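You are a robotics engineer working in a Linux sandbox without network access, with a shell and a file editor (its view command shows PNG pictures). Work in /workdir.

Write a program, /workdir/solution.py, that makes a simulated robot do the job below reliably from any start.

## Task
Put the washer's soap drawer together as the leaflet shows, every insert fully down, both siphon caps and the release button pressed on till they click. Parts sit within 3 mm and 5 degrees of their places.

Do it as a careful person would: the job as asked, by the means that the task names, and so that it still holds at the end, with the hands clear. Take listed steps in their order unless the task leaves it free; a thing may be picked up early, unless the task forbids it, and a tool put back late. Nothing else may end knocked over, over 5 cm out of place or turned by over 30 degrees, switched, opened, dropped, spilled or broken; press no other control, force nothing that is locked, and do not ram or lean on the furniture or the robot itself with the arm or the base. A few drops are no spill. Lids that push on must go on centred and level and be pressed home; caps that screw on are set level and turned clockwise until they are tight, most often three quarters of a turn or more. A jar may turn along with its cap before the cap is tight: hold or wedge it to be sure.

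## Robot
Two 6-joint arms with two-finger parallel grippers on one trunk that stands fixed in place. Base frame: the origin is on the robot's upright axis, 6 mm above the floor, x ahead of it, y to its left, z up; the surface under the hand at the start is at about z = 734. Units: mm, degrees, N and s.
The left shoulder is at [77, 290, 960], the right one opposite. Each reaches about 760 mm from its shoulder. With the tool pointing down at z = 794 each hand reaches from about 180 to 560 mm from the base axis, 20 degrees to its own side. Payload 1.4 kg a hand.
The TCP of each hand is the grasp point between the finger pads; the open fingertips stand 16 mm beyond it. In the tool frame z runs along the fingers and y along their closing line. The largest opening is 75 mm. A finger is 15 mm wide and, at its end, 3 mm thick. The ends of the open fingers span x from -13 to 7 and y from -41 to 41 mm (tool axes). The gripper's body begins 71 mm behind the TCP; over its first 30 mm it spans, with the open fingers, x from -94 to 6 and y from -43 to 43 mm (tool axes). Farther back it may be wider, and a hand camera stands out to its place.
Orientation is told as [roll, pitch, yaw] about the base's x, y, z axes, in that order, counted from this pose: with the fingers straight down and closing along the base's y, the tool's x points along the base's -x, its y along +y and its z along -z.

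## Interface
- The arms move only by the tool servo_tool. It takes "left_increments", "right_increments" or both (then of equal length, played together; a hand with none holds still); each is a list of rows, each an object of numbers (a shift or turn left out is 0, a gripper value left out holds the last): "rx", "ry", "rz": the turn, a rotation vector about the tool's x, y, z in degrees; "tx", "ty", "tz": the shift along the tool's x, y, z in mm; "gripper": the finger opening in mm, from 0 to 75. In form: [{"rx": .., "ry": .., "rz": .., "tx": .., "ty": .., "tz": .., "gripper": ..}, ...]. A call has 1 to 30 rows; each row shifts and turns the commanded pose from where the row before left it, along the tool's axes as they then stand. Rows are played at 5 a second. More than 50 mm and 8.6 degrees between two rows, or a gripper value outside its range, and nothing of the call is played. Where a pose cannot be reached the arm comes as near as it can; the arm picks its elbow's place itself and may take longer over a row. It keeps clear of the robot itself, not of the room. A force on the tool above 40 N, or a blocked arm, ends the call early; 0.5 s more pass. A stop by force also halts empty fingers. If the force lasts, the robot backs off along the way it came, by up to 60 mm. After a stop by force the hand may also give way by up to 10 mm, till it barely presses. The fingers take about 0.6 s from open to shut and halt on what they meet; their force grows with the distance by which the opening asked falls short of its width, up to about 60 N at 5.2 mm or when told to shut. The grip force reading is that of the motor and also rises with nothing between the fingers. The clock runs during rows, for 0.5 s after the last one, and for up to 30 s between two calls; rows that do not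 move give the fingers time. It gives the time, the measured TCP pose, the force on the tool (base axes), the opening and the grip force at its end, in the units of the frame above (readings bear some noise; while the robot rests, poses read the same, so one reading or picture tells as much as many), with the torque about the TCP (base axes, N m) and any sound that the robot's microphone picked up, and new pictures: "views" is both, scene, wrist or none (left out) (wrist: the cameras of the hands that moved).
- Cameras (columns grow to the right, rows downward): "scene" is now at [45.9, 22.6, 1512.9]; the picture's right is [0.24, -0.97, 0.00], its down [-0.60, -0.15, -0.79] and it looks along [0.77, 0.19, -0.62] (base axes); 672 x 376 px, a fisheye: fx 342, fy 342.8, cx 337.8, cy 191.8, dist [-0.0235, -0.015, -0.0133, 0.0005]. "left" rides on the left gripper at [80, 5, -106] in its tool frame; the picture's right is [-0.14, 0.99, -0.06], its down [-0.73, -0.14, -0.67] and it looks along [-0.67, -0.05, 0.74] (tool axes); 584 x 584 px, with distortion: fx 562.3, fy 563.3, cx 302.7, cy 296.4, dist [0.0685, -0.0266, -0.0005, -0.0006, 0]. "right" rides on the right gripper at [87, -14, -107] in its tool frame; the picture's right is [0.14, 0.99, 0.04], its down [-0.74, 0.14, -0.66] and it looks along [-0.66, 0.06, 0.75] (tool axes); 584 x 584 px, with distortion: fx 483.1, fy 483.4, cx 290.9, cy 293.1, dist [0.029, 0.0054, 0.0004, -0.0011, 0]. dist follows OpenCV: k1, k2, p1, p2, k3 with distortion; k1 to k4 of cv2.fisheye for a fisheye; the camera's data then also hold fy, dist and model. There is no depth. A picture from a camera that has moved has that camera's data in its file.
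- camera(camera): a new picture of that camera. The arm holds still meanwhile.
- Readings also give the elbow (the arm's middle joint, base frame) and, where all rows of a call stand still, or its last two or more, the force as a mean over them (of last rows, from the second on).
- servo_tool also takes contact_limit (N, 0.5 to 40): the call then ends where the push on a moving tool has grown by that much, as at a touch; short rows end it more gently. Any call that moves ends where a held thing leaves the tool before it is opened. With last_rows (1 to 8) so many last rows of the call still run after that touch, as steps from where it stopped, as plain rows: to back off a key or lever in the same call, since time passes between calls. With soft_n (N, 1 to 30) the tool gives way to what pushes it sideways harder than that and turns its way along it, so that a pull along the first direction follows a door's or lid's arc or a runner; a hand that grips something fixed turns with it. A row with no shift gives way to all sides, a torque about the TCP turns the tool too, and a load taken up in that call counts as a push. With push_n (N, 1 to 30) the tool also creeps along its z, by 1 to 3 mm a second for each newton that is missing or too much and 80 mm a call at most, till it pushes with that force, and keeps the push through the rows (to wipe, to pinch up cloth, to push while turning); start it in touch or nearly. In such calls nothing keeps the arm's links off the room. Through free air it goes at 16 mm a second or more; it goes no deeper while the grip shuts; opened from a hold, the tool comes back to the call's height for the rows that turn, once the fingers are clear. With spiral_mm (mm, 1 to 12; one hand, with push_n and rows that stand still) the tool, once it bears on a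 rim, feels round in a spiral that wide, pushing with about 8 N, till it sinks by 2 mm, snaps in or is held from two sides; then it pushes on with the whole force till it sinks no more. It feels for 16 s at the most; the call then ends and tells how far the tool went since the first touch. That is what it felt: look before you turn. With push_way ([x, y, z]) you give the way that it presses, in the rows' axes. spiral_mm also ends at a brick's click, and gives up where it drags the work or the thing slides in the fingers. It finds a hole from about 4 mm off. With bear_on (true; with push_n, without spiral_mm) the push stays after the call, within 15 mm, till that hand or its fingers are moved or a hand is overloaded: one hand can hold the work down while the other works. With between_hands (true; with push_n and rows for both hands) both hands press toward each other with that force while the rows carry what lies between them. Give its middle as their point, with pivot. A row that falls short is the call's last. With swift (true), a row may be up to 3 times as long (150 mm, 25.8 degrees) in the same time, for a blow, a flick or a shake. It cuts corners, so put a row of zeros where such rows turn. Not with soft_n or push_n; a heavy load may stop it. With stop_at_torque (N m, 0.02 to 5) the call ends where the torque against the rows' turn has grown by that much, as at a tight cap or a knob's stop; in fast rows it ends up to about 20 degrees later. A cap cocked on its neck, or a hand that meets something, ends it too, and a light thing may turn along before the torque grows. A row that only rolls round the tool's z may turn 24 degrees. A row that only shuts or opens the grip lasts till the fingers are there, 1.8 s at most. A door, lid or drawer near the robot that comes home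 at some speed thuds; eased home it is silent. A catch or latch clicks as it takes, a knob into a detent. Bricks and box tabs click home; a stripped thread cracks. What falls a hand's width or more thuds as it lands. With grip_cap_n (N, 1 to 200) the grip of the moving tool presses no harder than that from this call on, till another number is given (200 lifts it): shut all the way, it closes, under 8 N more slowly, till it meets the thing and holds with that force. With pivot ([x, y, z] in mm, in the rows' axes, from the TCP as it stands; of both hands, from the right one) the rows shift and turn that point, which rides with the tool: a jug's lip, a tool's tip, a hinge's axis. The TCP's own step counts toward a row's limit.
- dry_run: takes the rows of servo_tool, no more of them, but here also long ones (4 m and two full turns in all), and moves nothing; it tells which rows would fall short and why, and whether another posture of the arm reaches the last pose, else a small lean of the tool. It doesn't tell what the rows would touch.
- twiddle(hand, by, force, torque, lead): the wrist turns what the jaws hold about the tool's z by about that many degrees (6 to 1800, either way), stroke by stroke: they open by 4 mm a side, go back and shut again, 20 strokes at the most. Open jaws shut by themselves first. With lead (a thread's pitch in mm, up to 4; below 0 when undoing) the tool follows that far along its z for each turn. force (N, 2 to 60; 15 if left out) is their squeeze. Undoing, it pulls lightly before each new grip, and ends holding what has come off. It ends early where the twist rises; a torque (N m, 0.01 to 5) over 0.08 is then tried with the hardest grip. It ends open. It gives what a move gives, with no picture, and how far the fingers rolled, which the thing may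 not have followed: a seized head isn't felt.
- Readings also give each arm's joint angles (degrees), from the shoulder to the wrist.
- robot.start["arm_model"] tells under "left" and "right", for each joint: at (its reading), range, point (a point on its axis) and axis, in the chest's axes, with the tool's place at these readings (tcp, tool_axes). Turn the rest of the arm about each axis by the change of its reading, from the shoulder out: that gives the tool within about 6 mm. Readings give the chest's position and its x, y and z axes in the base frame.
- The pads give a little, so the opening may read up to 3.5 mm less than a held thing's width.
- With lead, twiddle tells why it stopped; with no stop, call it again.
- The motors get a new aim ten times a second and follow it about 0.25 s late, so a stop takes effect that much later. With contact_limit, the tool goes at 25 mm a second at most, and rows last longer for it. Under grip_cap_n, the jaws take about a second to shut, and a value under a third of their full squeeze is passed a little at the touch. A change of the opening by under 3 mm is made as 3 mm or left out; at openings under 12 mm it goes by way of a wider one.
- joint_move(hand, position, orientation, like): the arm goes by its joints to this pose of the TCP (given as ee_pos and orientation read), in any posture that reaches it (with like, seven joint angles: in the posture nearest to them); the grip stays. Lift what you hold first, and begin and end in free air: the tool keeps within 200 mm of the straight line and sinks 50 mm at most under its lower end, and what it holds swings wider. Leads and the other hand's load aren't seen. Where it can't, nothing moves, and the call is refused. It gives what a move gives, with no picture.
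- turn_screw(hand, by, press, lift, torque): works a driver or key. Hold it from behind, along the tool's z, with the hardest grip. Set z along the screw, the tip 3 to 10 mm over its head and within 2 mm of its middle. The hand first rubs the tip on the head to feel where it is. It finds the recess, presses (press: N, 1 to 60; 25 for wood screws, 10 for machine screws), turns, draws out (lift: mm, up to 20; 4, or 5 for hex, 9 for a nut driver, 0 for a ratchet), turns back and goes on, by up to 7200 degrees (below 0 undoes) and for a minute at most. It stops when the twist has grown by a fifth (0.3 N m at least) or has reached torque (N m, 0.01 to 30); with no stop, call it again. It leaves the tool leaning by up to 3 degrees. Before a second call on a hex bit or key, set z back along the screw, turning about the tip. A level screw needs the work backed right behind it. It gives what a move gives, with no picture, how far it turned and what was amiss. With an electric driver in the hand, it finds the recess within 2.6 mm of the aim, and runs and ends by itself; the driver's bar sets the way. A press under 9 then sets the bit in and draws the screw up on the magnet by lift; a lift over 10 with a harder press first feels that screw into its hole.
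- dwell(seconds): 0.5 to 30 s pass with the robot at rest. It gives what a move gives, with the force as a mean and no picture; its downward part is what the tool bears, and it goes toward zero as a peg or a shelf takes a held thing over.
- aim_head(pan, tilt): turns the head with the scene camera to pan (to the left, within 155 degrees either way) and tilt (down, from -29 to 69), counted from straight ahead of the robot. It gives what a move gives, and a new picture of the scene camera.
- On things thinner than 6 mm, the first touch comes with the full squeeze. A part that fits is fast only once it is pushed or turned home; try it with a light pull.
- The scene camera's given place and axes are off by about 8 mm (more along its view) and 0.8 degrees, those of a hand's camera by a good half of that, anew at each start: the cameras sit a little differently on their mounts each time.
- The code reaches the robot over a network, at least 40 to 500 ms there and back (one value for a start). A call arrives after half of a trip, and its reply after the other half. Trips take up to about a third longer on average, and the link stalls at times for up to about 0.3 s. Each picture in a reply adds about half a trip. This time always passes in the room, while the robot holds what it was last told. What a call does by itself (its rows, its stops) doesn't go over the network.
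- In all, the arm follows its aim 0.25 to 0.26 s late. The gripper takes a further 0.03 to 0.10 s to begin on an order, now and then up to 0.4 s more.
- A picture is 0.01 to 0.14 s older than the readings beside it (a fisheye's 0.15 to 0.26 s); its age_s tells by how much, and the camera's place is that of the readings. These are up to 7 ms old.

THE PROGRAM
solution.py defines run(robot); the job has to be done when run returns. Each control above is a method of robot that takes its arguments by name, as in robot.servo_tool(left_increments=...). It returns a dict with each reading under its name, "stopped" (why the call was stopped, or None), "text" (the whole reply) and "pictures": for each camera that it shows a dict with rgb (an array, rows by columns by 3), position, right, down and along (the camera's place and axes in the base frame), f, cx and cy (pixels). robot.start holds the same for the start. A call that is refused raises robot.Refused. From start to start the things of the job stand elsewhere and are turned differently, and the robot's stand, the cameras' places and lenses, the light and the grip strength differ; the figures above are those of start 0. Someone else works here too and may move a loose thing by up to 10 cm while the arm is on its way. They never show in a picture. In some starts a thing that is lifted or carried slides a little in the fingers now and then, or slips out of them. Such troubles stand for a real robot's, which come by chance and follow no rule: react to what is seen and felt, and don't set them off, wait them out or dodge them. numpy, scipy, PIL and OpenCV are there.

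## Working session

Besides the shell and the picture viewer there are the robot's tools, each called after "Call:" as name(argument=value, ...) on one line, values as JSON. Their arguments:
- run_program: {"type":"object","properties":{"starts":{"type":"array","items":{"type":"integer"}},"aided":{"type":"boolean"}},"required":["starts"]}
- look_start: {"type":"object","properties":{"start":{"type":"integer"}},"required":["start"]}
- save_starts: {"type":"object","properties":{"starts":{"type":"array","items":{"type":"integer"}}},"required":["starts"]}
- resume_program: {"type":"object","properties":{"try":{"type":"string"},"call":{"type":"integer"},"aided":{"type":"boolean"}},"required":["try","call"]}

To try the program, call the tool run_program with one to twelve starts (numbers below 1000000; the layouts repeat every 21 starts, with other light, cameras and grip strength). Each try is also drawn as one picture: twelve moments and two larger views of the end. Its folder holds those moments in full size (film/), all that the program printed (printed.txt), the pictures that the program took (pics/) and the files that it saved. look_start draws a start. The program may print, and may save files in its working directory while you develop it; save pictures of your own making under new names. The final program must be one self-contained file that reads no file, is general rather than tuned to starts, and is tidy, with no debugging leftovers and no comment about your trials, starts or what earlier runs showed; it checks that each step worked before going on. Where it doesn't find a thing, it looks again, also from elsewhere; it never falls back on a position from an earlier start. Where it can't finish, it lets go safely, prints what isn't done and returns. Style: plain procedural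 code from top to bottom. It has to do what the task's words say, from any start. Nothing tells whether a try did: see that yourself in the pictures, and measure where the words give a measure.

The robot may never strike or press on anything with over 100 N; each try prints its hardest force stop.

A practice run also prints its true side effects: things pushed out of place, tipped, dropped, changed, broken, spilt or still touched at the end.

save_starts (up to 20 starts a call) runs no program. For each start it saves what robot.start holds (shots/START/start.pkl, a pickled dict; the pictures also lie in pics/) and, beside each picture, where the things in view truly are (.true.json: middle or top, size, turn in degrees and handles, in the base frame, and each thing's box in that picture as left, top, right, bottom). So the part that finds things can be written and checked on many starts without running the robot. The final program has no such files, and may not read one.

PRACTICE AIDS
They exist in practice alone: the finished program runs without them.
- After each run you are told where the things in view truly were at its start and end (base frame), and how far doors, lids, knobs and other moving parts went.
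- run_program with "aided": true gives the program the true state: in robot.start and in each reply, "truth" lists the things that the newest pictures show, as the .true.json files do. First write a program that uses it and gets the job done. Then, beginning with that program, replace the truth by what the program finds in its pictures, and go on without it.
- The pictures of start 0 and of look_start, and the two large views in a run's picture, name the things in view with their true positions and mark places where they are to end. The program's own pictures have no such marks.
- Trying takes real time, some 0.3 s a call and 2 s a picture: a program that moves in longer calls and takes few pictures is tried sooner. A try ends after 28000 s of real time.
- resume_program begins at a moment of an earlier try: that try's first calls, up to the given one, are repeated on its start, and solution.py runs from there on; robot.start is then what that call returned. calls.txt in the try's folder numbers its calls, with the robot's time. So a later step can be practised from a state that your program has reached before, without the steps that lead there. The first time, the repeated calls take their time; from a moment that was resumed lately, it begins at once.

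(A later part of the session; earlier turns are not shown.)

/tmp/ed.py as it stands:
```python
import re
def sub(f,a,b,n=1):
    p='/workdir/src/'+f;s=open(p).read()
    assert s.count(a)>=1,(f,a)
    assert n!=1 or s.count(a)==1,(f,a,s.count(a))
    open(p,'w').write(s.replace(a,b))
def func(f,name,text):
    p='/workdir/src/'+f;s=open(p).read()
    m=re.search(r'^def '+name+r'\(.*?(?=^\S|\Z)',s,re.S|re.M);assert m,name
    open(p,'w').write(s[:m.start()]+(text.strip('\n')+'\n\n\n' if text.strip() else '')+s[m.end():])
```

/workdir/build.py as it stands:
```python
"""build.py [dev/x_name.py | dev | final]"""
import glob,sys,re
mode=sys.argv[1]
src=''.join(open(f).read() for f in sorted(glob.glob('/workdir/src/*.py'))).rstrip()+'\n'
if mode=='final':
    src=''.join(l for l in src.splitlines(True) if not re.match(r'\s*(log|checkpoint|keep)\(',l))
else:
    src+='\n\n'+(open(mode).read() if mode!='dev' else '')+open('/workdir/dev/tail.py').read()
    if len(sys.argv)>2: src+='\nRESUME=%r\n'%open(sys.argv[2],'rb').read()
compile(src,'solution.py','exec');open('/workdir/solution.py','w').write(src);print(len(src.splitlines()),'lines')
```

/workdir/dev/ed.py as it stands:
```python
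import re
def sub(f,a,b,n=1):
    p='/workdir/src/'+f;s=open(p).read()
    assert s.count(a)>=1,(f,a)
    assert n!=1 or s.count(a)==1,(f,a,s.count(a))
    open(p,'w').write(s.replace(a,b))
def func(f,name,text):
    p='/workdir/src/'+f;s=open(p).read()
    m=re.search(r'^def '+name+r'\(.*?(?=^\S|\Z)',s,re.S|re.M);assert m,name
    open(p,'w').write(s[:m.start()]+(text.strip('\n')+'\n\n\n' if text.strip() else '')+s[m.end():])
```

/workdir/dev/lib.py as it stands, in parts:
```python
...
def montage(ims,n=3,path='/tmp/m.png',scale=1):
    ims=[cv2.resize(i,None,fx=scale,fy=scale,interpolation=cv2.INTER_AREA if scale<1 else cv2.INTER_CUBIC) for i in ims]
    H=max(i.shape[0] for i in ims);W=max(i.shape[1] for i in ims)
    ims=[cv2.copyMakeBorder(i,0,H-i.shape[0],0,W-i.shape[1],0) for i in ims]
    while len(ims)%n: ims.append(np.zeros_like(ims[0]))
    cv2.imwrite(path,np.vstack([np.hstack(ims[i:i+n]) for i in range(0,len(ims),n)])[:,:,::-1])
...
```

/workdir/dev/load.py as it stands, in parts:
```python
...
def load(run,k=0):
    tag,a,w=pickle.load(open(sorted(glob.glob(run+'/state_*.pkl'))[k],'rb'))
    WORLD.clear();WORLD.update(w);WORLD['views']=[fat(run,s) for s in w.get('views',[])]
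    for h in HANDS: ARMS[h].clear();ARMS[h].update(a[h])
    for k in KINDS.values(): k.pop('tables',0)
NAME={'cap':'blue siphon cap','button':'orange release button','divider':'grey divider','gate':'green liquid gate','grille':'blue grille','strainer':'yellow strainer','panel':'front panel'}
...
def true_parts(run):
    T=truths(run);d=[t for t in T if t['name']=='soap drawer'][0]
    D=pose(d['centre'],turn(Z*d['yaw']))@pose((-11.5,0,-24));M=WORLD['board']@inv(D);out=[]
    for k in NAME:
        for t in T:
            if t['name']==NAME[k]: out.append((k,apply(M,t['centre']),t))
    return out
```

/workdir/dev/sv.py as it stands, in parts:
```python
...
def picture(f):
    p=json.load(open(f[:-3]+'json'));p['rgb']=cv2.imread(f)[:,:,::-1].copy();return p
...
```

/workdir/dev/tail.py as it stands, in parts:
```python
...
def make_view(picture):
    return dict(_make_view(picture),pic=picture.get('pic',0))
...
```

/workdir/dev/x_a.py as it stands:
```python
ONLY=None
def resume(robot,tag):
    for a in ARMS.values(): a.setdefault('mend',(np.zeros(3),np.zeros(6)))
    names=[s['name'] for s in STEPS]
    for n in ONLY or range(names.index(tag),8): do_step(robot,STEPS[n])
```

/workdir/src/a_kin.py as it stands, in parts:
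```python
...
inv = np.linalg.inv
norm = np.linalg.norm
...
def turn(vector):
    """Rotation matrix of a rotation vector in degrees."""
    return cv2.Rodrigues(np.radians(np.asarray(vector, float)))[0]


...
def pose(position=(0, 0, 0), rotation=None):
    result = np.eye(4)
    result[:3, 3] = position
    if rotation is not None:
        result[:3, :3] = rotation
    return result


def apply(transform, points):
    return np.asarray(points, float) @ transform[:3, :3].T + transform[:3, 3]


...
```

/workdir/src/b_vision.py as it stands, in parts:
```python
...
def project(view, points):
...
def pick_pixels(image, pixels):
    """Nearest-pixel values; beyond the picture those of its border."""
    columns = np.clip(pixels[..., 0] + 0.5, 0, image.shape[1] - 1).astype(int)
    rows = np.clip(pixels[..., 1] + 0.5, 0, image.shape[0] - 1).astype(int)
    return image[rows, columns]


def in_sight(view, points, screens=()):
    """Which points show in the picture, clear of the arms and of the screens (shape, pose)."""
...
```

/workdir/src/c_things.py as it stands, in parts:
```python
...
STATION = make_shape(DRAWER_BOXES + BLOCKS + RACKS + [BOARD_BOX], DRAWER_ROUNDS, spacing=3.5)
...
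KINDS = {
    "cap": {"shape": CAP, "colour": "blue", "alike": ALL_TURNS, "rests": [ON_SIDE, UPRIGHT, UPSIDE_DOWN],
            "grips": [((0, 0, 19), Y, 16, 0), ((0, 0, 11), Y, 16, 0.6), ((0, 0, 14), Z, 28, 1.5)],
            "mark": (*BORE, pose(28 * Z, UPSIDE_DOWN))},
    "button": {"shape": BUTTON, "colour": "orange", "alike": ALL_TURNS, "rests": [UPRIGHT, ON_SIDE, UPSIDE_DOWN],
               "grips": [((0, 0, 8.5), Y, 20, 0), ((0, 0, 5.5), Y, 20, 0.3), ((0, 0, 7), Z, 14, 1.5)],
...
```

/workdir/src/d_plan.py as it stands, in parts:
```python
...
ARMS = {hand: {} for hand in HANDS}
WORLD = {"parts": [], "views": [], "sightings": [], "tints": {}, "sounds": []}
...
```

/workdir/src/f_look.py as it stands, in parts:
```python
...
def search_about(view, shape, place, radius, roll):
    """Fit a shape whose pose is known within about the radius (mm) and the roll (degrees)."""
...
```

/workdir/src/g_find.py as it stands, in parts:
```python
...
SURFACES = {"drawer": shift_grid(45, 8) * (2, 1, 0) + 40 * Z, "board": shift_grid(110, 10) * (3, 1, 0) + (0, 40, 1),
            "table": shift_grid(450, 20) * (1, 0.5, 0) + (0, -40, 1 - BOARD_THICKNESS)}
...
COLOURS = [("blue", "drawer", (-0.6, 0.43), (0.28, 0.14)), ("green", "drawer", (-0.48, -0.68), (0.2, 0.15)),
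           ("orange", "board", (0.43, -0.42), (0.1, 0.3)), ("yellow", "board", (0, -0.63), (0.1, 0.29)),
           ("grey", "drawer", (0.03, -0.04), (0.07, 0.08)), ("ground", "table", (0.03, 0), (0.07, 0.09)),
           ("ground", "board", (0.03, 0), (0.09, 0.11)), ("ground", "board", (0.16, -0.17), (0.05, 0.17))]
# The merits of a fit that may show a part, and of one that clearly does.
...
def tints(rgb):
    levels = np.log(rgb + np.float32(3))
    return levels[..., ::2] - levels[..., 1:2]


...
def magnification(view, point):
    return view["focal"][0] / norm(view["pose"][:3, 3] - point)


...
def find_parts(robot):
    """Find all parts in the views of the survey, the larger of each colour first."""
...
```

```bash
cd /workdir && cat dev/load.py dev/coldata.py; cat > dev/col4.py <<'EOF'
import sys;A=sys.argv[1:];__name__='x'
exec(open('/workdir/dev/sv.py').read())
a,w=pickle.load(open('/tmp/w3012.pkl','rb'));ARMS.update(a);WORLD.update(w)
T=true_parts('runs/032_start3012');print([(k,c.round(),t) for k,c,t in T])
views=WORLD['views'];print({k:v.round(2).tolist() for k,v in WORLD['tints'].items()})
c=[c for k,c,t in T if k=='strainer'][0];ims=[]
for i,v in enumerate(views):
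    if not in_sight(v,c[None],[])[0]: continue
    u=project(v,c[None])[0].astype(int);r=int(50*magnification(v,c))
    if min(u)<20 or max(u)>560: continue
    im=v['rgb'][max(u[1]-r,0):u[1]+r,max(u[0]-r,0):u[0]+r]
    t=tints(im)-WORLD['tints'][v['camera'],'board']
    m=np.clip(128+np.dstack([t[...,0]*300,0*t[...,0],t[...,1]*300]),0,255).astype(np.uint8)
    p=c+np.random.randn(200,3)*6-10*Z
    print(i,v['camera'],np.median(tints(pick_pixels(v['rgb'],project(v,p))),0)-WORLD['tints'][v['camera'],'board'],np.median(pick_pixels(v['rgb'],project(v,p)),0))
    ims+=[cv2.resize(np.uint8(im),(300,300)),cv2.resize(m,(300,300))]
montage(ims[:12],4)
EOF
python dev/col4.py
```

```text
exec(open('/workdir/dev/v.py').read())
import zlib
def log(*a):
    if VERB: print(*[round(float(x),2) if isinstance(x,(float,np.floating)) else x for x in a])
def keep(*a): pass
VERB=1
np.set_printoptions(precision=1,suppress=True,linewidth=200)
def picfiles(run):
    return sorted([f for f in glob.glob(run+'/pics/*.png') if '/000_' not in f],key=lambda f:int(os.path.basename(f).split('_')[0]))
def fat(run,s):
    f=picfiles(run)[s['pic']-1];p=json.load(open(f[:-3]+'json'))
    v=make_view(dict(position=[0,0,0],right=X,down=Y,along=Z,f=1,cx=0,cy=0,rgb=cv2.imread(f)[:,:,::-1].copy()))
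    v.update({k:x for k,x in s.items() if k!='range'})
    v['range']=np.frombuffer(zlib.decompress(s['range'][1]),np.float32).reshape(s['range'][2]).copy();return v
def load(run,k=0):
    tag,a,w=pickle.load(open(sorted(glob.glob(run+'/state_*.pkl'))[k],'rb'))
    WORLD.clear();WORLD.update(w);WORLD['views']=[fat(run,s) for s in w.get('views',[])]
    for h in HANDS: ARMS[h].clear();ARMS[h].update(a[h])
    for k in KINDS.values(): k.pop('tables',0)
NAME={'cap':'blue siphon cap','button':'orange release button','divider':'grey divider','gate':'green liquid gate','grille':'blue grille','strainer':'yellow strainer','panel':'front panel'}
def truths(run):
    T={}
    for r in pickle.load(open(run+'/replies.pkl','rb')):
        for t in r[3].get('truth',[]) or []: T[(t['name'],tuple(np.round(np.array(t.get('centre',t.get('top')))/8)))]=t
    return list(T.values())
def true_parts(run):
    T=truths(run);d=[t for t in T if t['name']=='soap drawer'][0]
    D=pose(d['centre'],turn(Z*d['yaw']))@pose((-11.5,0,-24));M=WORLD['board']@inv(D);out=[]
    for k in NAME:
        for t in T:
            if t['name']==NAME[k]: out.append((k,apply(M,t['centre']),t))
    return out
__name__='x'
exec(open('/workdir/dev/sv.py').read())
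def survey_views(run):
    load(run,0);FILES=picfiles(run);R=pickle.load(open(run+'/replies.pkl','rb'));n=0;views=[];robot=Fake()
    for h in HANDS: ARMS[h]['mend']=(np.zeros(3),np.zeros(6))
    for i,r in enumerate(R):
        if r[0] in('camera','aim_head'):
            if n>=13: break
            if r[0]=='camera':
                note_readings(R[i-1][3]);robot.pic=picture(FILES[n]);views.append(hand_view(robot,FILES[n].split('_')[-1][:-4]))
            else:
                note_readings(R[1][3]);v=dict(make_view(picture(FILES[n])),camera='scene');mask_arms(v)
                s=WORLD['station by head'];fit=fit_edges([edged(v)],STATION,pose(s[:3],turn(Z*s[3])),trust([20,20,15,1,1,5]),(5,4,3,2,2,1.5))
                v['pose']=WORLD['board']@inv(fit['pose'])@v['pose'];views.append(v)
            n+=1
    return views
if len(sys.argv)==1:
    out=pickle.load(open('/tmp/col.pkl','rb')) if os.path.exists('/tmp/col.pkl') else {}
    for run in sorted(glob.glob('runs/02[2-9]*')+glob.glob('runs/03*')+glob.glob('runs/019*')):
        s=int(run.split('start')[1])
        if s in out or not os.path.exists(run+'/replies.pkl') or not os.path.exists(run+'/state_0029.pkl'): continue
        views=survey_views(run);D={}
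        if s==1024:
            c=[c for k,c,t in true_parts(run) if k=='button'][0];WORLD['parts'][-1]['pose']=pose(c-7*Z)
        for v in views:
            t=tints(v['rgb'])-WORLD['casts'][v['camera']];t=np.dstack([t,v['rgb'].mean(-1),np.full(t.shape[:2],['scene','left','right'].index(v['camera']))])
            def add(name,pts,screens):
                D.setdefault(name,[]).append(pick_pixels(t,project(v,pts[in_sight(v,pts,screens)])))
            for p in WORLD['parts']:
                S=KINDS[p['kind']]['shape'];add(p['kind'],apply(p['pose'],S['middle']+(S['filling']-S['middle'])*0.7),screens_for(p))
            add('board',apply(WORLD['board'],shift_grid(110,10)*(3,1,0)+(0,40,0)),screens_for(None))
            add('rack',apply(WORLD['board'],np.array([np.linspace(b[::2]+3,b[1::2]-3,6) for b in FIXTURES['boxes']]).reshape(-1,3)),[(DRAWER,WORLD['drawer'])]+shapes_besides())
            g=shift_grid(450,30)*(1,.6,0);g=g[(np.abs(g[:,0])>370)|(g[:,1]<-100)]-12*Z
            add('table',apply(WORLD['board'],g),screens_for(None))
        out[s]={k:np.vstack(x) for k,x in D.items()}
    pickle.dump(out,open('/tmp/col.pkl','wb'))
[('cap', array([ 577., -300.,  762.]), {'name': 'blue siphon cap', 'centre': [588.0, -302.0, 764.0], 'size': [16.0, 16.0, 28.0], 'yaw': 50.0, 'tilt': 90, 'foot_top_z': [756.0, 772.0]}), ('cap', array([ 558., -372.,  762.]), {'name': 'blue siphon cap', 'centre': [569.0, -374.0, 764.0], 'size': [16.0, 16.0, 28.0], 'yaw': -120.0, 'tilt': 90, 'foot_top_z': [756.0, 772.0]}), ('button', array([ 393., -471.,  761.]), {'name': 'orange release button', 'centre': [403.0, -472.0, 763.0], 'size': [20.0, 20.0, 14.0], 'yaw': -7.0, 'tilt': 0, 'foot_top_z': [756.0, 770.0]}), ('divider', array([446.,  86., 785.]), {'name': 'grey divider', 'centre': [457.0, 84.0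, 787.0], 'size': [3.0, 54.0, 62.0], 'yaw': 79.0, 'tilt': 0, 'foot_top_z': [756.0, 818.0]}), ('gate', array([553.,  34., 785.]), {'name': 'green liquid gate', 'centre': [564.0, 32.0, 787.0], 'size': [3.0, 54.0, 62.0], 'yaw': 69.0, 'tilt': 0, 'foot_top_z': [756.0, 818.0]}), ('grille', array([ 479., -483.,  766.]), {'name': 'blue grille', 'centre': [489.0, -485.0, 768.0], 'size': [101.0, 54.0, 23.0], 'yaw': -44.0, 'tilt': 0, 'foot_top_z': [756.0, 779.0]}), ('strainer', array([ 427., -343.,  785.]), {'name': 'yellow strainer', 'centre': [438.0, -344.0, 787.0], 'size': [44.0, 54.0, 62.0], 'yaw': 66.0, 'tilt': 0, 'foot_top_z': [756.0, 818.0]}), ('panel', array([487., 178., 787.]), {'name': 'front panel', 'centre': [499.0, 176.0, 789.0], 'size': [21.0, 150.0, 66.0], 'yaw': -115.0, 'tilt': 0, 'foot_top_z': [756.0, 822.0]})]
{('left', 'drawer'): [0.0, 0.009999999776482582], ('scene', 'drawer'): [-0.1599999964237213, 0.05000000074505806], ('right', 'drawer'): [-0.05999999865889549, -0.03999999910593033], ('left', 'board'): [0.20999999344348907, -0.4399999976158142], ('scene', 'board'): [0.05000000074505806, -0.3799999952316284], ('right', 'board'): [0.14000000059604645, -0.41999998688697815], ('left', 'table'): [-0.25999999046325684, -0.25999999046325684], ('scene', 'table'): [-0.4099999964237213, -0.20999999344348907], ('right', 'table'): [-0.25, -0.23999999463558197]}
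0 scene [ 0.1 -0.3] [55. 47. 21.]
2 left [ 0.1 -0.3] [72. 53. 24.]
3 left [ 0.1 -0.3] [85.  62.5 30. ]
11 right [ 0.1 -0.4] [72. 53. 22.]
12 right [ 0.2 -0.4] [48. 33. 11.]
```

View /tmp/m.png

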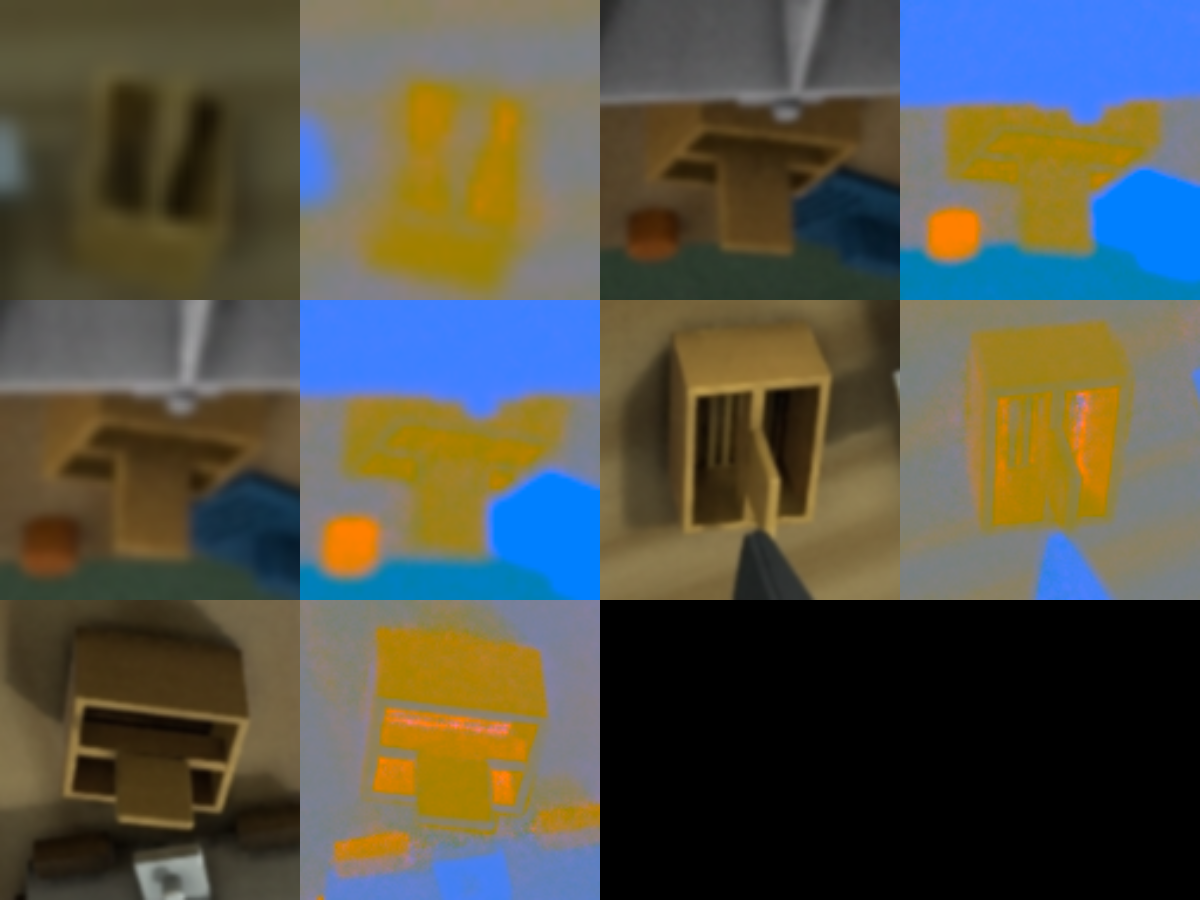

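Call:
save_starts(starts=[5000,5001,5002,5003,5004,5005,5006,5007,5008,5009,5010,5011,5012,5013,5014,5015,5016,5017,5018,5019])

```text
shots/5000: start.pkl, pics/000_scene.true.json, pics/000_right.true.json, pics/000_left.true.json
shots/5001: start.pkl, pics/000_scene.true.json, pics/000_right.true.json, pics/000_left.true.json
shots/5002: start.pkl, pics/000_scene.true.json, pics/000_right.true.json, pics/000_left.true.json
shots/5003: start.pkl, pics/000_scene.true.json, pics/000_right.true.json, pics/000_left.true.json
shots/5004: start.pkl, pics/000_scene.true.json, pics/000_right.true.json, pics/000_left.true.json
shots/5005: start.pkl, pics/000_scene.true.json, pics/000_right.true.json, pics/000_left.true.json
shots/5006: start.pkl, pics/000_scene.true.json, pics/000_right.true.json, pics/000_left.true.json
shots/5007: start.pkl, pics/000_scene.true.json, pics/000_right.true.json, pics/000_left.true.json
shots/5008: start.pkl, pics/000_scene.true.json, pics/000_right.true.json, pics/000_left.true.json
shots/5009: start.pkl, pics/000_scene.true.json, pics/000_right.true.json, pics/000_left.true.json
shots/5010: start.pkl, pics/000_scene.true.json, pics/000_right.true.json, pics/000_left.true.json
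shots/5011: start.pkl, pics/000_scene.true.json, pics/000_right.true.json, pics/000_left.true.json
shots/5012: start.pkl, pics/000_scene.true.json, pics/000_right.true.json, pics/000_left.true.json
shots/5013: start.pkl, pics/000_scene.true.json, pics/000_right.true.json, pics/000_left.true.json
shots/5014: start.pkl, pics/000_scene.true.json, pics/000_right.true.json, pics/000_left.true.json
shots/5015: start.pkl, pics/000_scene.true.json, pics/000_right.true.json, pics/000_left.true.json
shots/5016: start.pkl, pics/000_scene.true.json, pics/000_right.true.json, pics/000_left.true.json
shots/5017: start.pkl, pics/000_scene.true.json, pics/000_right.true.json, pics/000_left.true.json
shots/5018: start.pkl, pics/000_scene.true.json, pics/000_right.true.json, pics/000_left.true.json
shots/5019: start.pkl, pics/000_scene.true.json, pics/000_right.true.json, pics/000_left.true.json
```

```bash
cd /workdir; ls shots | tr '\n' ' '; ls shots/5000 shots/5000/pics; python -c "
import json
for t in json.load(open('shots/5000/pics/000_scene.true.json')): print(t)" 2>&1 | cut -c1-260 | head -20; df -h /workdir | tail -1
```

```text
0 1 10 11 12 13 14 15 16 17 18 19 2 20 21 22 3 4 42 5 5000 5001 5002 5003 5004 5005 5006 5007 5008 5009 5010 5011 5012 5013 5014 5015 5016 5017 5018 5019 6 7 8 9 shots/5000:
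pics
start.pkl

shots/5000/pics:
000_left.json
000_left.png
000_left.true.json
000_right.json
000_right.png
000_right.true.json
000_scene.json
000_scene.png
000_scene.true.json
time_s
things
/dev/vda        252G  7.8G   74G  10% /
```

```bash
cd /workdir && python -c "
import json
for t in json.load(open('shots/5000/pics/000_scene.true.json'))['things']: print(t)" 2>&1 | cut -c1-220 | head -14; cat src/f_look.py | sed -n 1,140p
```

```text
{'name': 'grey divider', 'centre': [557.0, 159.0, 781.0], 'size': [3.0, 54.0, 62.0], 'yaw': 80.0, 'tilt': 0, 'foot_top_z': [750.0, 812.0], 'box': [286, 94, 295, 117]}
{'name': 'green liquid gate', 'centre': [447.0, 152.0, 781.0], 'size': [3.0, 54.0, 62.0], 'yaw': 93.0, 'tilt': 0, 'foot_top_z': [750.0, 812.0], 'box': [284, 128, 290, 152]}
{'name': 'yellow strainer', 'centre': [429.0, -378.0, 781.0], 'size': [44.0, 54.0, 62.0], 'yaw': 100.0, 'tilt': 0, 'foot_top_z': [750.0, 812.0], 'box': [467, 146, 490, 172]}
{'name': 'blue grille', 'centre': [633.0, -352.0, 762.0], 'size': [101.0, 54.0, 23.0], 'yaw': 12.0, 'tilt': 0, 'foot_top_z': [750.0, 773.0], 'box': [449, 98, 473, 118]}
{'name': 'front panel', 'centre': [507.0, 271.0, 783.0], 'size': [21.0, 150.0, 66.0], 'yaw': -65.0, 'tilt': 0, 'foot_top_z': [750.0, 816.0], 'box': [235, 91, 260, 145]}
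{'name': 'blue siphon cap', 'centre': [566.0, 236.0, 758.0], 'size': [16.0, 16.0, 28.0], 'yaw': 128.0, 'tilt': 90, 'foot_top_z': [750.0, 766.0], 'box': [260, 103, 271, 110]}
{'name': 'blue siphon cap', 'centre': [514.0, 105.0, 758.0], 'size': [16.0, 16.0, 28.0], 'yaw': -147.0, 'tilt': 90, 'foot_top_z': [750.0, 766.0], 'box': [304, 117, 313, 127]}
{'name': 'orange release button', 'centre': [400.0, -313.0, 745.0], 'size': [20.0, 20.0, 14.0], 'yaw': -117.0, 'tilt': 0, 'foot_top_z': [738.0, 752.0], 'box': [451, 165, 459, 175]}
{'name': 'soap drawer', 'centre': [485.0, -56.0, 774.0], 'size': [257.0, 120.0, 48.0], 'yaw': -86.0, 'tilt': 0, 'foot_top_z': [750.0, 798.0], 'box': [317, 106, 403, 155]}
{'name': 'drawer work board', 'centre': [525.0, -43.0, 751.0], 'size': [700.0, 240.0, 26.0], 'yaw': -86.0, 'tilt': 0, 'foot_top_z': [738.0, 764.0], 'box': [233, 94, 480, 165]}
# ---------------------------------------------------------------------------
# Looking, and learning the arms' and cameras' errors from the drawer
# ---------------------------------------------------------------------------
GAZE = unit((-0.48, 0, 0.88))


def finger_edges(gap):
    """The sharp edges of both fingers as a shape in the tool frame."""
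    shape = {"boxes": np.zeros((0, 6)), "rounds": np.zeros((0, 5)), "insets": np.zeros(3)}
    lines = [(np.add(ends, (0, gap / 2, 0)) * (1, side, 1), count) for side in (1, -1) for *ends, count in (
        ((-8.1, 0, 15), (-46.6, 1.98, -30), 40), ((6, 3.23, 15), (6, 6.95, -6), 14), ((6, 0, 16), (-3, 0, 16), 6),
        ((6, 8.34, -12), (6, 20.05, -40), 20), ((6, -0.44, 15), (6, 2.79, -40), 20))]
    shape["points"] = np.vstack([np.linspace(*ends, count + 2)[1:-1] for ends, count in lines])
    shape["tangents"] = np.vstack([np.tile(unit(ends[1] - ends[0]), (count, 1)) for ends, count in lines])
    return shape


def hand_blocks(gap):
    """Eight-cornered blocks that make up the fingers and the body of a hand, in its tool frame."""
    levels = np.r_[np.arange(16, -40, -4), -48, -68]
    backs = np.interp(-levels, (-16, 33, 48), (-7.5, -50, -95))
    thicknesses = np.interp(-levels, (-16, 6, 20, 48), (3.2, 7, 13, 27))
    slices = np.array([[(x, gap / 2 + y, z) for x in (back, 6) for y in (0, thickness)]
                       for z, back, thickness in zip(levels, backs, thicknesses)])
    finger = np.concatenate([slices[:-1], slices[1:]], 1)
    return np.vstack([finger, finger * (1, -1, 1), [[(x, y, z) for x in (-95, -12) for y in (-52, 52) for z in (-54, -95)]]])


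def mask_arms(view, own=None):
    """Note where the arms hide the scene in a view."""
    cube = np.array([(x, y, z) for x in (-1, 1) for y in (-1, 1) for z in (-1, 1)])
    blocks = []
    for hand in HANDS:
        blocks += list(apply(tool_now(hand), hand_blocks(ARMS[hand]["gap"])))
        if hand != own:
            blocks += [ball[:3] + cube * ball[3] for ball in balls_at(hand, ARMS[hand]["q"]) if ball[3] > 20]
    local = apply(inv(view["pose"]), blocks)
    nearest = norm(local, axis=-1).min(1)
    hidden = np.full(view["range"].shape, FAR, np.float32)
    for index in np.argsort(-nearest):
        if local[index, :, 2].min() > 10:
            cv2.fillConvexPoly(hidden, cv2.convexHull(project(view, blocks[index]).astype(np.int32)), nearest[index])
    view["range"] = np.minimum(view["range"], cv2.erode(hidden, np.ones((7, 7), np.uint8)))


def hand_view(robot, hand):
    view = make_view(robot.camera(camera=hand)["pictures"][hand])
    view.update(camera=hand, q=ARMS[hand]["q"], gap=ARMS[hand]["gap"], pose=tool_now(hand) @ ARMS[hand]["mount"])
    mask_arms(view, hand)
    return view


def view_joints(hand, target, azimuths, distance, elevation=58, lowest=95, avoid=None, screens=()):
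    """Joint angles from which a hand's camera sees the target past the screens about as wished,
    and how far they miss the wish."""
    tools, costs = [], []
    for azimuth in range(0, 360, 15):
        askew = np.abs((azimuth - np.array(azimuths) + 180) % 360 - 180).min()
        for slope in range(26, 90, 8):
            rotation = turn(Z * azimuth) @ turn(Y * (slope - 61)) @ DOWN
            for away in distance + np.arange(0, 300, 25):
                tools.append(pose(target - rotation @ (ARMS[hand]["mount"][:3, 3] + GAZE * away), rotation))
                costs.append((askew / 25) ** 2 + ((slope - elevation) / 16) ** 2 + ((away - distance) / 70) ** 2)
    costs, eyes = np.array(costs) + posture_cost(hand, np.array(tools)), (tools @ ARMS[hand]["mount"])[:, :3, 3]
    for shape, place in screens:
        costs += sum(6 * blocked(shape, apply(inv(place), target), apply(inv(place), eyes), grow) for grow in (0, 5))
    for index in np.argsort(costs)[:np.isfinite(costs).sum()]:
        balls = arm_balls(hand, inverse(hand, tools[index]))
        if ((balls @ (0, 0, 1, -1)).min() > WORLD["board"][2, 3] + lowest
                and (avoid is None or ball_gap(balls, avoid) > 62) and clearances(balls, obstacles_besides()).min() > 25):
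            return joints_for(hand, tools[index]), costs[index]
    return None, np.inf


def look_at(robot, hand, target, azimuths, distance, elevation=58, lowest=95):
    travel(robot, hand, view_joints(hand, target, azimuths, distance, elevation, lowest)[0], WIDE_OPEN)
    return hand_view(robot, hand)


def search_about(view, shape, place, radius, roll):
    """Fit a shape whose pose is known within about the radius (mm) and the roll (degrees)."""
    view, (right, down, along) = edged(view), view["pose"][:3, :3].T
    seen = apply(place, shape["points"])
    seen = seen[in_sight(view, seen)]
    pivot = seen.mean(0) if len(seen) else place[:3, 3]
    pixel = norm(pivot - view["pose"][:3, 3]) / view["focal"][0]
    shifts, guesses = shift_grid(radius, 2.5 * pixel, right, down), [(9.0, place)]
    for angle in np.linspace(-roll, roll, 2 * int(roll / 1.5) + 1):
        for depth in np.arange(-int(radius / 16), int(radius / 16) + 1) * 8:
            guess = nudged(place, np.r_[along * depth, along * angle], pivot)
            scores = score_shifts(view, shape, guess, shifts, 4, 300)
            guesses.append((scores.max(), shifted(guess, shifts[scores.argmax()])))
    guesses.sort(key=lambda guess: -guess[0])
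    belief = trust([radius / 2] * 3 + [max(roll / 2, 0.7)] * 3)
    starts, fits = [guess for _, guess in guesses[:5]], []
    for reaches in ((7, 6, 4, 3, 2, 1.5), (10, 9, 8, 7, 6, 5, 4, 3, 2, 1.5), (8, 7, 6, 5, 4, 3, 2, 1.5)):
        fits += [fit_edges([view], shape, start, belief, reaches, shapes_besides(), place, pivot) for start in starts]
        fits.sort(key=lambda fit: -fit["score"])
        starts = [fits[0]["pose"]]
    return fits[0]


def find_station(view):
    """The drawer on its board in a view of the head: the best fit over all places and turns within reach."""
    view, shifts, guesses = edged(view), shift_grid(330, 9), []
    for yaw in range(-126, -50, 4):
        guess = pose((470, -40, 750), turn(Z * yaw))
        scores = score_shifts(view, STATION, guess, shifts, 5, 260)
        guesses.append((scores.max(), shifted(guess, shifts[scores.argmax()])))
    guesses.sort(key=lambda guess: -guess[0])
    fits = [fit_edges([view], STATION, guess, trust([20, 20, 15, 1, 1, 5]), (5, 4, 3, 2, 2, 1.5)) for _, guess in guesses[:6]]
    return max(fits, key=lambda fit: fit["score"])


def find_leaflet(view):
    view, shifts, guesses = edged(view), shift_grid(220, 5), []
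    for yaw in range(-30, 31, 3):
        guess = WORLD["board"] @ pose((80, 230, -BOARD_THICKNESS), turn(Z * yaw) @ turn(X * -LEAFLET_LEAN))
        scores = score_shifts(view, LEAFLET, guess, shifts, 4)
        guesses.append((scores.max(), shifted(guess, shifts[scores.argmax()])))
    guesses.sort(key=lambda guess: -guess[0])
    fits = [fit_edges([view], LEAFLET, guess, trust([10, 10, 0.5, 1, 4, 3])) for _, guess in guesses[:4]]
    return max(fits, key=lambda fit: fit["score"])


def fit_fingers(hand, views):
    """Find the camera's true place on the hand from the fingers in its pictures."""
    arm, shape = ARMS[hand], finger_edges(views[0]["gap"])
    views = [dict(edged(view), pose=arm["given mount"], range=np.full_like(view["range"], FAR)) for view in views]
    right, down, along = arm["given mount"][:3, :3].T
    shifts = np.vstack([shift_grid(15, 0.6, right, down) + along * depth for depth in np.arange(-14, 15, 2)])
    scores = sum(score_shifts(view, shape, np.eye(4), shifts, 3, 70) for view in views[:2])
    fit = fit_edges(views, shape, pose(shifts[scores.argmax()]), trust(ERROR_SPREADS[12:18]), expected=np.eye(4))
    if fit["score"] > 0.5:
        arm["fingers"] = {"mount": inv(fit["pose"]) @ arm["given mount"], "pivot": fit["pivot"],
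                          "weights": root_information(fit, [0.2] * 3 + [0.2] * 3)}
        arm["mount"] = arm["fingers"]["mount"]


def root_information(fit, floor):
```

```bash
cd /workdir && cat > dev/col5.py <<'EOF'
import sys;A=sys.argv[1:];__name__='x'
exec(open('/workdir/dev/sv.py').read())
np.set_printoptions(precision=2)
out=pickle.load(open('/tmp/col5.pkl','rb')) if os.path.exists('/tmp/col5.pkl') else {}
for d in sorted(glob.glob('shots/*')):
    s=int(d[6:])
    if s in out: continue
    v=make_view(picture(d+'/pics/000_scene.png'));T=json.load(open(d+'/pics/000_scene.true.json'))['things']
    t=[t for t in T if t['name']=='soap drawer']
    if not t: continue
    t=t[0];D=pose(t['centre'],turn(Z*t['yaw']))@pose((-11.5,0,-24))
    fit=search_about(v,STATION,D,25,1.5);M=fit['pose']@inv(D);R={}
    for k,p in SURFACES.items():
        p=apply(fit['pose'],p);R[k]=np.median(tints(pick_pixels(v['rgb'],project(v,p[in_sight(v,p,[(STATION,fit['pose'])])]))),0)
    for k in NAME:
        for t in T:
            if t['name']==NAME[k]:
                c=apply(M,t['centre']);r={'strainer':14,'grille':8,'panel':6}.get(k,1.5)
                p=c+np.random.uniform(-r,r,(60,3))-(12*Z if k=='strainer' else 0)
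                R[k]=np.median(tints(pick_pixels(v['rgb'],project(v,p))),0)
                u=project(v,c[None])[0];R[k+'im']=cv2.getRectSubPix(np.uint8(v['rgb']),(40,40),tuple(map(float,u)))
    R['score']=fit['score'];out[s]=R
pickle.dump(out,open('/tmp/col5.pkl','wb'))
for s,R in out.items(): print(s,'%.2f'%R['score'],'board',R['board']-R['drawer'],'str',R.get('strainer',np.nan)-R['board'],'but',R.get('button',np.nan)-R['board'],'gri',R.get('grille',np.nan)-R['drawer'],'tab',R['table']-R['drawer'])
ims=[np.vstack([cv2.resize(R.get(k+'im',np.zeros((40,40,3),np.uint8)),(76,76)) for k in('strainer','button','gate')]) for s,R in out.items()]
ims+=[ims[0]*0]*(-len(ims)%15)
cv2.imwrite('/tmp/m.png',np.vstack([np.hstack(ims[i:i+15]) for i in range(0,len(ims),15)])[:,:,::-1])
EOF
python dev/col5.py
```

```text
0 0.56 board [ 0.2  -0.36] str [ 0.04 -0.83] but [ 0.37 -0.41] gri [-0.77  0.54] tab [-0.32 -0.16]
10 0.50 board [ 0.24 -0.43] str [-0.23  0.33] but [ 0.46 -0.59] gri [-0.01  0.02] tab [-0.3  -0.24]
12 0.51 board [ 0.17 -0.42] str [ 0.15 -0.59] but [ 0.44 -0.99] gri [ 0.03 -0.01] tab [-0.22 -0.21]
13 0.56 board [ 0.24 -0.31] str [-0.08 -0.85] but [ 0.4  -0.88] gri [-0.04 -0.04] tab [-0.26 -0.11]
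15 0.56 board [ 0.15 -0.35] str [ 0.08 -0.55] but [nan nan] gri [ 0.01 -0.  ] tab [-0.36 -0.15]
16 0.50 board [ 0.07 -0.04] str [ 0.11 -0.94] but [ 0.4  -0.74] gri [-1.14  0.53] tab [-0.34 -0.09]
17 0.46 board [ 0.08 -0.04] str [-0.07  0.06] but [ 0.52 -0.42] gri [-0.69  0.41] tab [-0.24 -0.16]
2 0.49 board [ 0.16 -0.32] str [ 0.1  -0.73] but [ 0.37 -0.43] gri [-0.05  0.05] tab [-0.34 -0.08]
20 0.57 board [ 0.2  -0.52] str [ 0.04 -1.09] but [ 0.49 -0.76] gri [ 0.02 -0.  ] tab [-0.27 -0.24]
3 0.51 board [ 0.13 -0.23] str [ 0.09 -1.04] but [-0.14  0.32] gri [-0.04  0.15] tab [-0.27 -0.02]
4 0.47 board [ 0.14 -0.28] str [ 0.12 -0.73] but [ 0.54 -0.33] gri [-0.02  0.05] tab [-0.25 -0.23]
42 0.52 board [ 0.25 -0.23] str [ 0.11 -1.48] but [ 0.43 -0.25] gri [-0.87  0.62] tab [-0.4 -0.1]
5000 0.44 board [ 0.23 -0.41] str [ 0.04 -1.1 ] but [-0.39  0.16] gri [ 0.02 -0.01] tab [-0.2  -0.16]
5001 0.50 board [ 0.21 -0.26] str [ 0.11 -1.19] but [ 0.45 -0.83] gri [-0.55  0.48] tab [-0.23 -0.05]
5002 0.52 board [ 0.22 -0.35] str [ 0.   -1.09] but [ 0.44 -0.22] gri [0.02 0.02] tab [-0.33 -0.15]
5004 0.56 board [ 0.24 -0.27] str [ 0.   -1.86] but [ 0.36 -0.72] gri [-0.68  0.63] tab [-0.36 -0.05]
5005 0.45 board [ 0.06 -0.05] str [ 0.22 -0.94] but [ 0.56 -0.51] gri [-0.42  0.34] tab [-0.29 -0.2 ]
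5008 0.51 board [ 0.24 -0.32] str [-0.01 -0.75] but [ 0.37 -0.17] gri [-0.71  0.48] tab [-0.21 -0.11]
5009 0.47 board [ 0.15 -0.34] str [ 0.05 -1.6 ] but [ 0.42 -0.92] gri [-0.85  0.51] tab [-0.26 -0.11]
5011 0.53 board [ 0.25 -0.33] str [-0.24  0.34] but [ 0.41 -0.67] gri [-0.01  0.11] tab [-0.24 -0.05]
5013 0.54 board [ 0.23 -0.47] str [ 0.19 -1.1 ] but [ 0.39 -0.42] gri [-0.81  0.52] tab [-0.29 -0.06]
5015 0.51 board [ 0.2  -0.33] str [ 0.05 -0.92] but [ 0.32 -0.46] gri [-0.07  0.08] tab [-0.38 -0.24]
5016 0.48 board [0.02 0.  ] str [ 0.17 -1.25] but [-0.03 -0.01] gri [-0.01  0.07] tab [-0.32 -0.1 ]
5018 0.56 board [ 0.21 -0.45] str [ 0.   -0.84] but [ 0.41 -0.78] gri [ 0.07 -0.04] tab [-0.25 -0.22]
7 0.56 board [ 0.23 -0.49] str [-0.03  0.09] but [0.16 0.09] gri [-0.02  0.06] tab [-0.28 -0.14]
8 0.55 board [ 0.17 -0.37] str [ 0.02 -1.01] but [ 0.32 -0.44] gri [-0.02  0.08] tab [-0.33 -0.26]
9 0.54 board [ 0.21 -0.35] str [ 0.06 -1.06] but [ 0.48 -0.62] gri [-0.01  0.09] tab [-0.35 -0.29]
```

View /tmp/m.png

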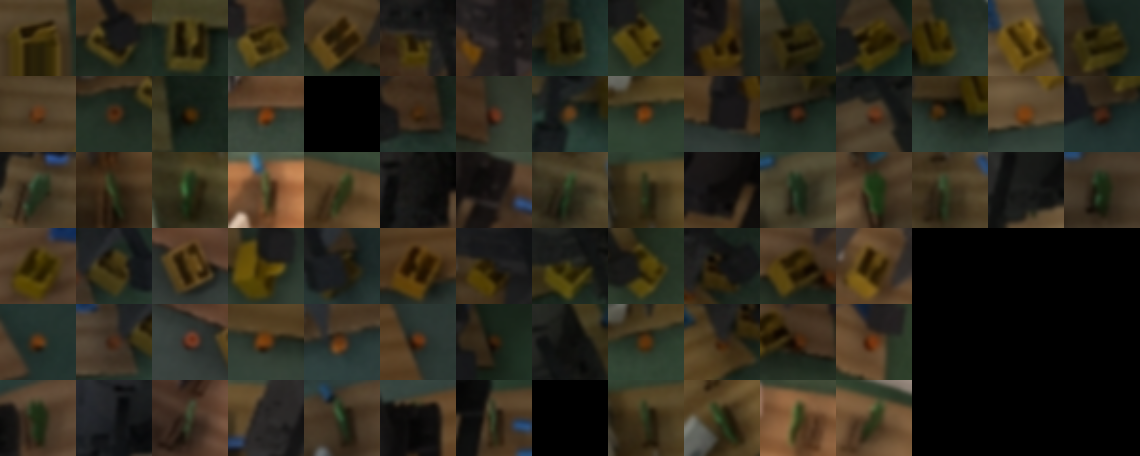

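```bash
cd /workdir && python - <<'EOF'
exec(open('dev/ed.py').read())
sub('g_find.py','''           ("orange", "board", (0.43, -0.42), (0.1, 0.3)), ("yellow", "board", (0, -0.63), (0.1, 0.29)),
           ("grey", "drawer", (0.03, -0.04), (0.07, 0.08)), ("ground", "table", (0.03, 0), (0.07, 0.09)),
           ("ground", "board", (0.03, 0), (0.09, 0.11)), ("ground", "board", (0.16, -0.17), (0.05, 0.17))]''',
'''           ("yellow", "board", (0, -0.63), (0.1, 0.29)), ("yellow", "board", (0.14, -0.3), (0.05, 0.12)),
           ("orange", "board", (0.43, -0.42), (0.1, 0.3)), ("grey", "drawer", (0.03, -0.04), (0.07, 0.08)),
           ("ground", "board", (0.03, 0), (0.09, 0.11)), ("ground", "board", (0.17, -0.08), (0.05, 0.12)),
           ("ground", "table", (0.03, 0), (0.07, 0.09))]''')
EOF
python build.py dev/x_a.py; cat dev/v.py | head -20
cat > dev/col6.py <<'EOF'
import sys;A=sys.argv[1:];__name__='x'
exec(open('/workdir/dev/sv.py').read())
a,w=pickle.load(open('/tmp/w3012.pkl','rb'));ARMS.update(a);WORLD.update(w)
for v in WORLD['views']: v.pop('colours',0)
def registered(v): return v
def inspect(*a): print('INSPECT');return True
find_parts(None)
T=true_parts('runs/032_start3012');print('      err',[(p['kind'][:3],round(min(norm((apply(p['pose'],KINDS[p['kind']]['shape']['middle'])-c)[:2]) for k,c,t in T if k==p['kind']))) for p in WORLD['parts'] if p['pose'] is not None])
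EOF
python dev/col6.py; (F=1 python dev/sv.py runs/030_start1024 runs/030_start1021 runs/030_start1020 runs/030_start1010 > /tmp/o1 2>&1 & F=1 python dev/sv.py runs/028_start269 runs/032_start2031 runs/032_start3013 runs/032_start3019 > /tmp/o2 2>&1; wait); cat /tmp/o1 /tmp/o2 | cut -c1-200
```

```text
2253 lines
import sys,os,time;sys.path.insert(0,'/workdir/dev')
from lib import *
for f in sorted(glob.glob('/workdir/src/*.py')): exec(compile(open(f).read(),f,'exec'))
def draw(view,items,scale=1,crop=None,flip=True):
    im=bright(np.clip(view['rgb'],0,255));im=cv2.resize(im,None,fx=scale,fy=scale,interpolation=cv2.INTER_CUBIC)
    allp=[]
    for k,(shape,place) in enumerate(items):
        own,_=outline(shape,apply(inv(place),view['pose'][:3,3]));P=apply(place,own);px=project(view,P);ok=in_sight(view,P)
        px=(px+.5)*scale-.5;allp.append(px)
        for p in px[ok]: cv2.circle(im,tuple((p*16).round().astype(int)),14 if scale>1 else 8,[(255,0,0),(0,255,0),(255,255,0),(255,0,255),(0,255,255)][k%5],-1,cv2.LINE_AA,4)
    if crop:
        c=np.clip((allp[0].min(0)+allp[0].max(0))/2-crop/2,0,np.array(im.shape[1::-1])-crop).astype(int);im=im[c[1]:c[1]+crop,c[0]:c[0]+crop]
    return np.ascontiguousarray(im[::-1,::-1] if flip and not view['fisheye'] else im)
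def rectify(view,T,o,u,v,w,h,s=5,grid=10):
    a,b=np.meshgrid(np.arange(w*s)/s,np.arange(h*s)/s)
    uv=project(view,apply(T,np.array(o)+a[...,None]*u+b[...,None]*v)).astype(np.float32)
    im=cv2.remap(view['raw'] if 'raw' in view else view['rgb'],uv,None,cv2.INTER_CUBIC).astype(float)
    im=np.clip((im-np.percentile(im,1))*255/(np.percentile(im,99.7)-np.percentile(im,1)),0,255).astype(np.uint8)
    im[::grid*s,::s]=(255,0,0);im[::s,::grid*s]=(255,0,0)
    return im
   spot grille [ 480.  -480.   754.5] [10 12 11] 0.82 0.82
   spot strainer [ 420.  -345.   754.5] [12 11  1] 0.7 0.7
   spot gate [555.   35.  754.5] [5 3 4] 0.62 0.62
   spot panel [490.  185.  754.5] [4 5 6] 0.7 0.7
   end -1 0.64 0.96
   end -1 0.8 0.87
   spot divider [445.   85.  754.5] [5 4 3] 0.69 0.69
   spot cap [ 575.  -300.   754.5] [ 9 10  2] 0.75 0.75
   end 1 0.55 0.28
   spot cap [ 560.  -370.   754.5] [10  9 12] 0.75 0.75
   end 1 0.65 0.41
   end -1 0.67 0.94
   spot button [ 395.  -470.   754.5] [11 12  2] 0.72 0.72
   end -1 0.8 0.99
   end -1 0.91 1.0
      err [('gri', 1), ('str', 0), ('gat', 1), ('pan', 1), ('div', 0), ('cap', 1), ('cap', 0), ('but', 1)]
030_start1024 0.64 0.71 0.62 0.62 0.61 0.67 0.70 0.68 0.63 0.71 0.67 0.70 38s [ 1.4  0.3  0.4  0.9 -2.6  2.6] [ 0.2  0.1  1.1 -0.8  1.5  1. ]
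      gri 0.77 str 0.65 gat 0.68 pan 0.59 div 0.71 cap 0.71 cap 0.66 but 0.73
      err [('gat', 5)]
030_start1021 0.62 0.70 0.68 0.60 0.60 0.61 0.62 0.61 0.59 0.69 0.63 0.57 37s [-0.9 -0.2  0.  -1.1 -2.2 -1.3] [-1.5  0.4  0.5  3.1 -0.4 -4.7]
      gri 0.75 str 0.56 gat 0.70 pan 0.68 div 0.11 div 0.63 cap 0.72 cap 0.74 but 0.74
      err []
030_start1020 0.60 0.68 0.63 0.63 0.62 0.63 0.66 0.62 0.62 0.81 0.66 0.63 38s [ 1.4  0.3  1.   1.8 -0.5 -1.1] [ 1.1  0.2  0.7 -1.7  0.5 -1.2]
      gri 0.75 str 0.69 gat 0.72 pan 0.64 div 0.56 cap 0.73 cap 0.73 but 0.57
      err []
030_start1010 0.62 0.61 0.65 0.63 0.54 0.65 0.62 0.63 0.62 0.64 0.61 0.63 39s [-0.7 -0.   0.5 -0.4  2.3 -1.3] [ 0.7 -0.   1.3 -1.3 -2.  -4.4]
      gri 0.75 str 0.68 gat 0.75 pan 0.50 div 0.68 cap 0.77 cap 0.76 but 0.45
      err []
028_start269 0.59 0.61 0.62 0.60 0.61 0.64 0.68 0.65 0.62 0.68 0.67 0.61 39s [ 0.5  0.7  0.6  2.6  0.4 -0.9] [-0.1  0.5  0.8 -0.5  2.4  0.3]
      gri 0.77 str 0.70 gat 0.64 pan 0.64 div 0.63 cap 0.69 cap 0.71 but 0.67
      err []
032_start2031 0.65 0.67 0.66 0.63 0.68 0.70 0.69 0.67 0.64 0.75 0.67 0.63 39s [ 1.6  0.9  0.1  2.5  0.9 -0.4] [ 1.1  0.2  0.  -2.   1.1 -0.6]
      gri 0.74 str 0.68 gat 0.71 pan 0.41 pan 0.16 pan 0.05 pan 0.08 pan 0.03 div 0.69 cap 0.60 cap 0.74 but 0.83 pan 0.38 pan 0.25 pan 0.32 pan 0.38 pan 0.37 pan 0.32 pan 0.38 pan 0.53
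      err [('pan', 86)]
032_start3013 0.61 0.72 0.63 0.63 0.63 0.63 0.63 0.64 0.56 0.66 0.56 0.59 39s [ 1.1  0.5  0.5  3.2 -0.9  0.8] [ 1.4 -0.1  1.3  0.1 -2.3 -0.9]
      gri 0.59 str 0.66 gat 0.71 pan 0.69 div 0.65 cap 0.75 cap 0.69 but 0.60
      err []
032_start3019 0.64 0.67 0.65 0.62 0.54 0.65 0.69 0.69 0.63 0.69 0.66 0.66 38s [ 1.5 -0.2  0.7  1.2 -2.5  2.6] [ 0.4  0.2  0.6 -0.3  1.5  1.1]
      gri 0.79 str 0.72 gat 0.71 pan 0.54 div 0.68 cap 0.68 cap 0.70 but 0.70
      err []
```

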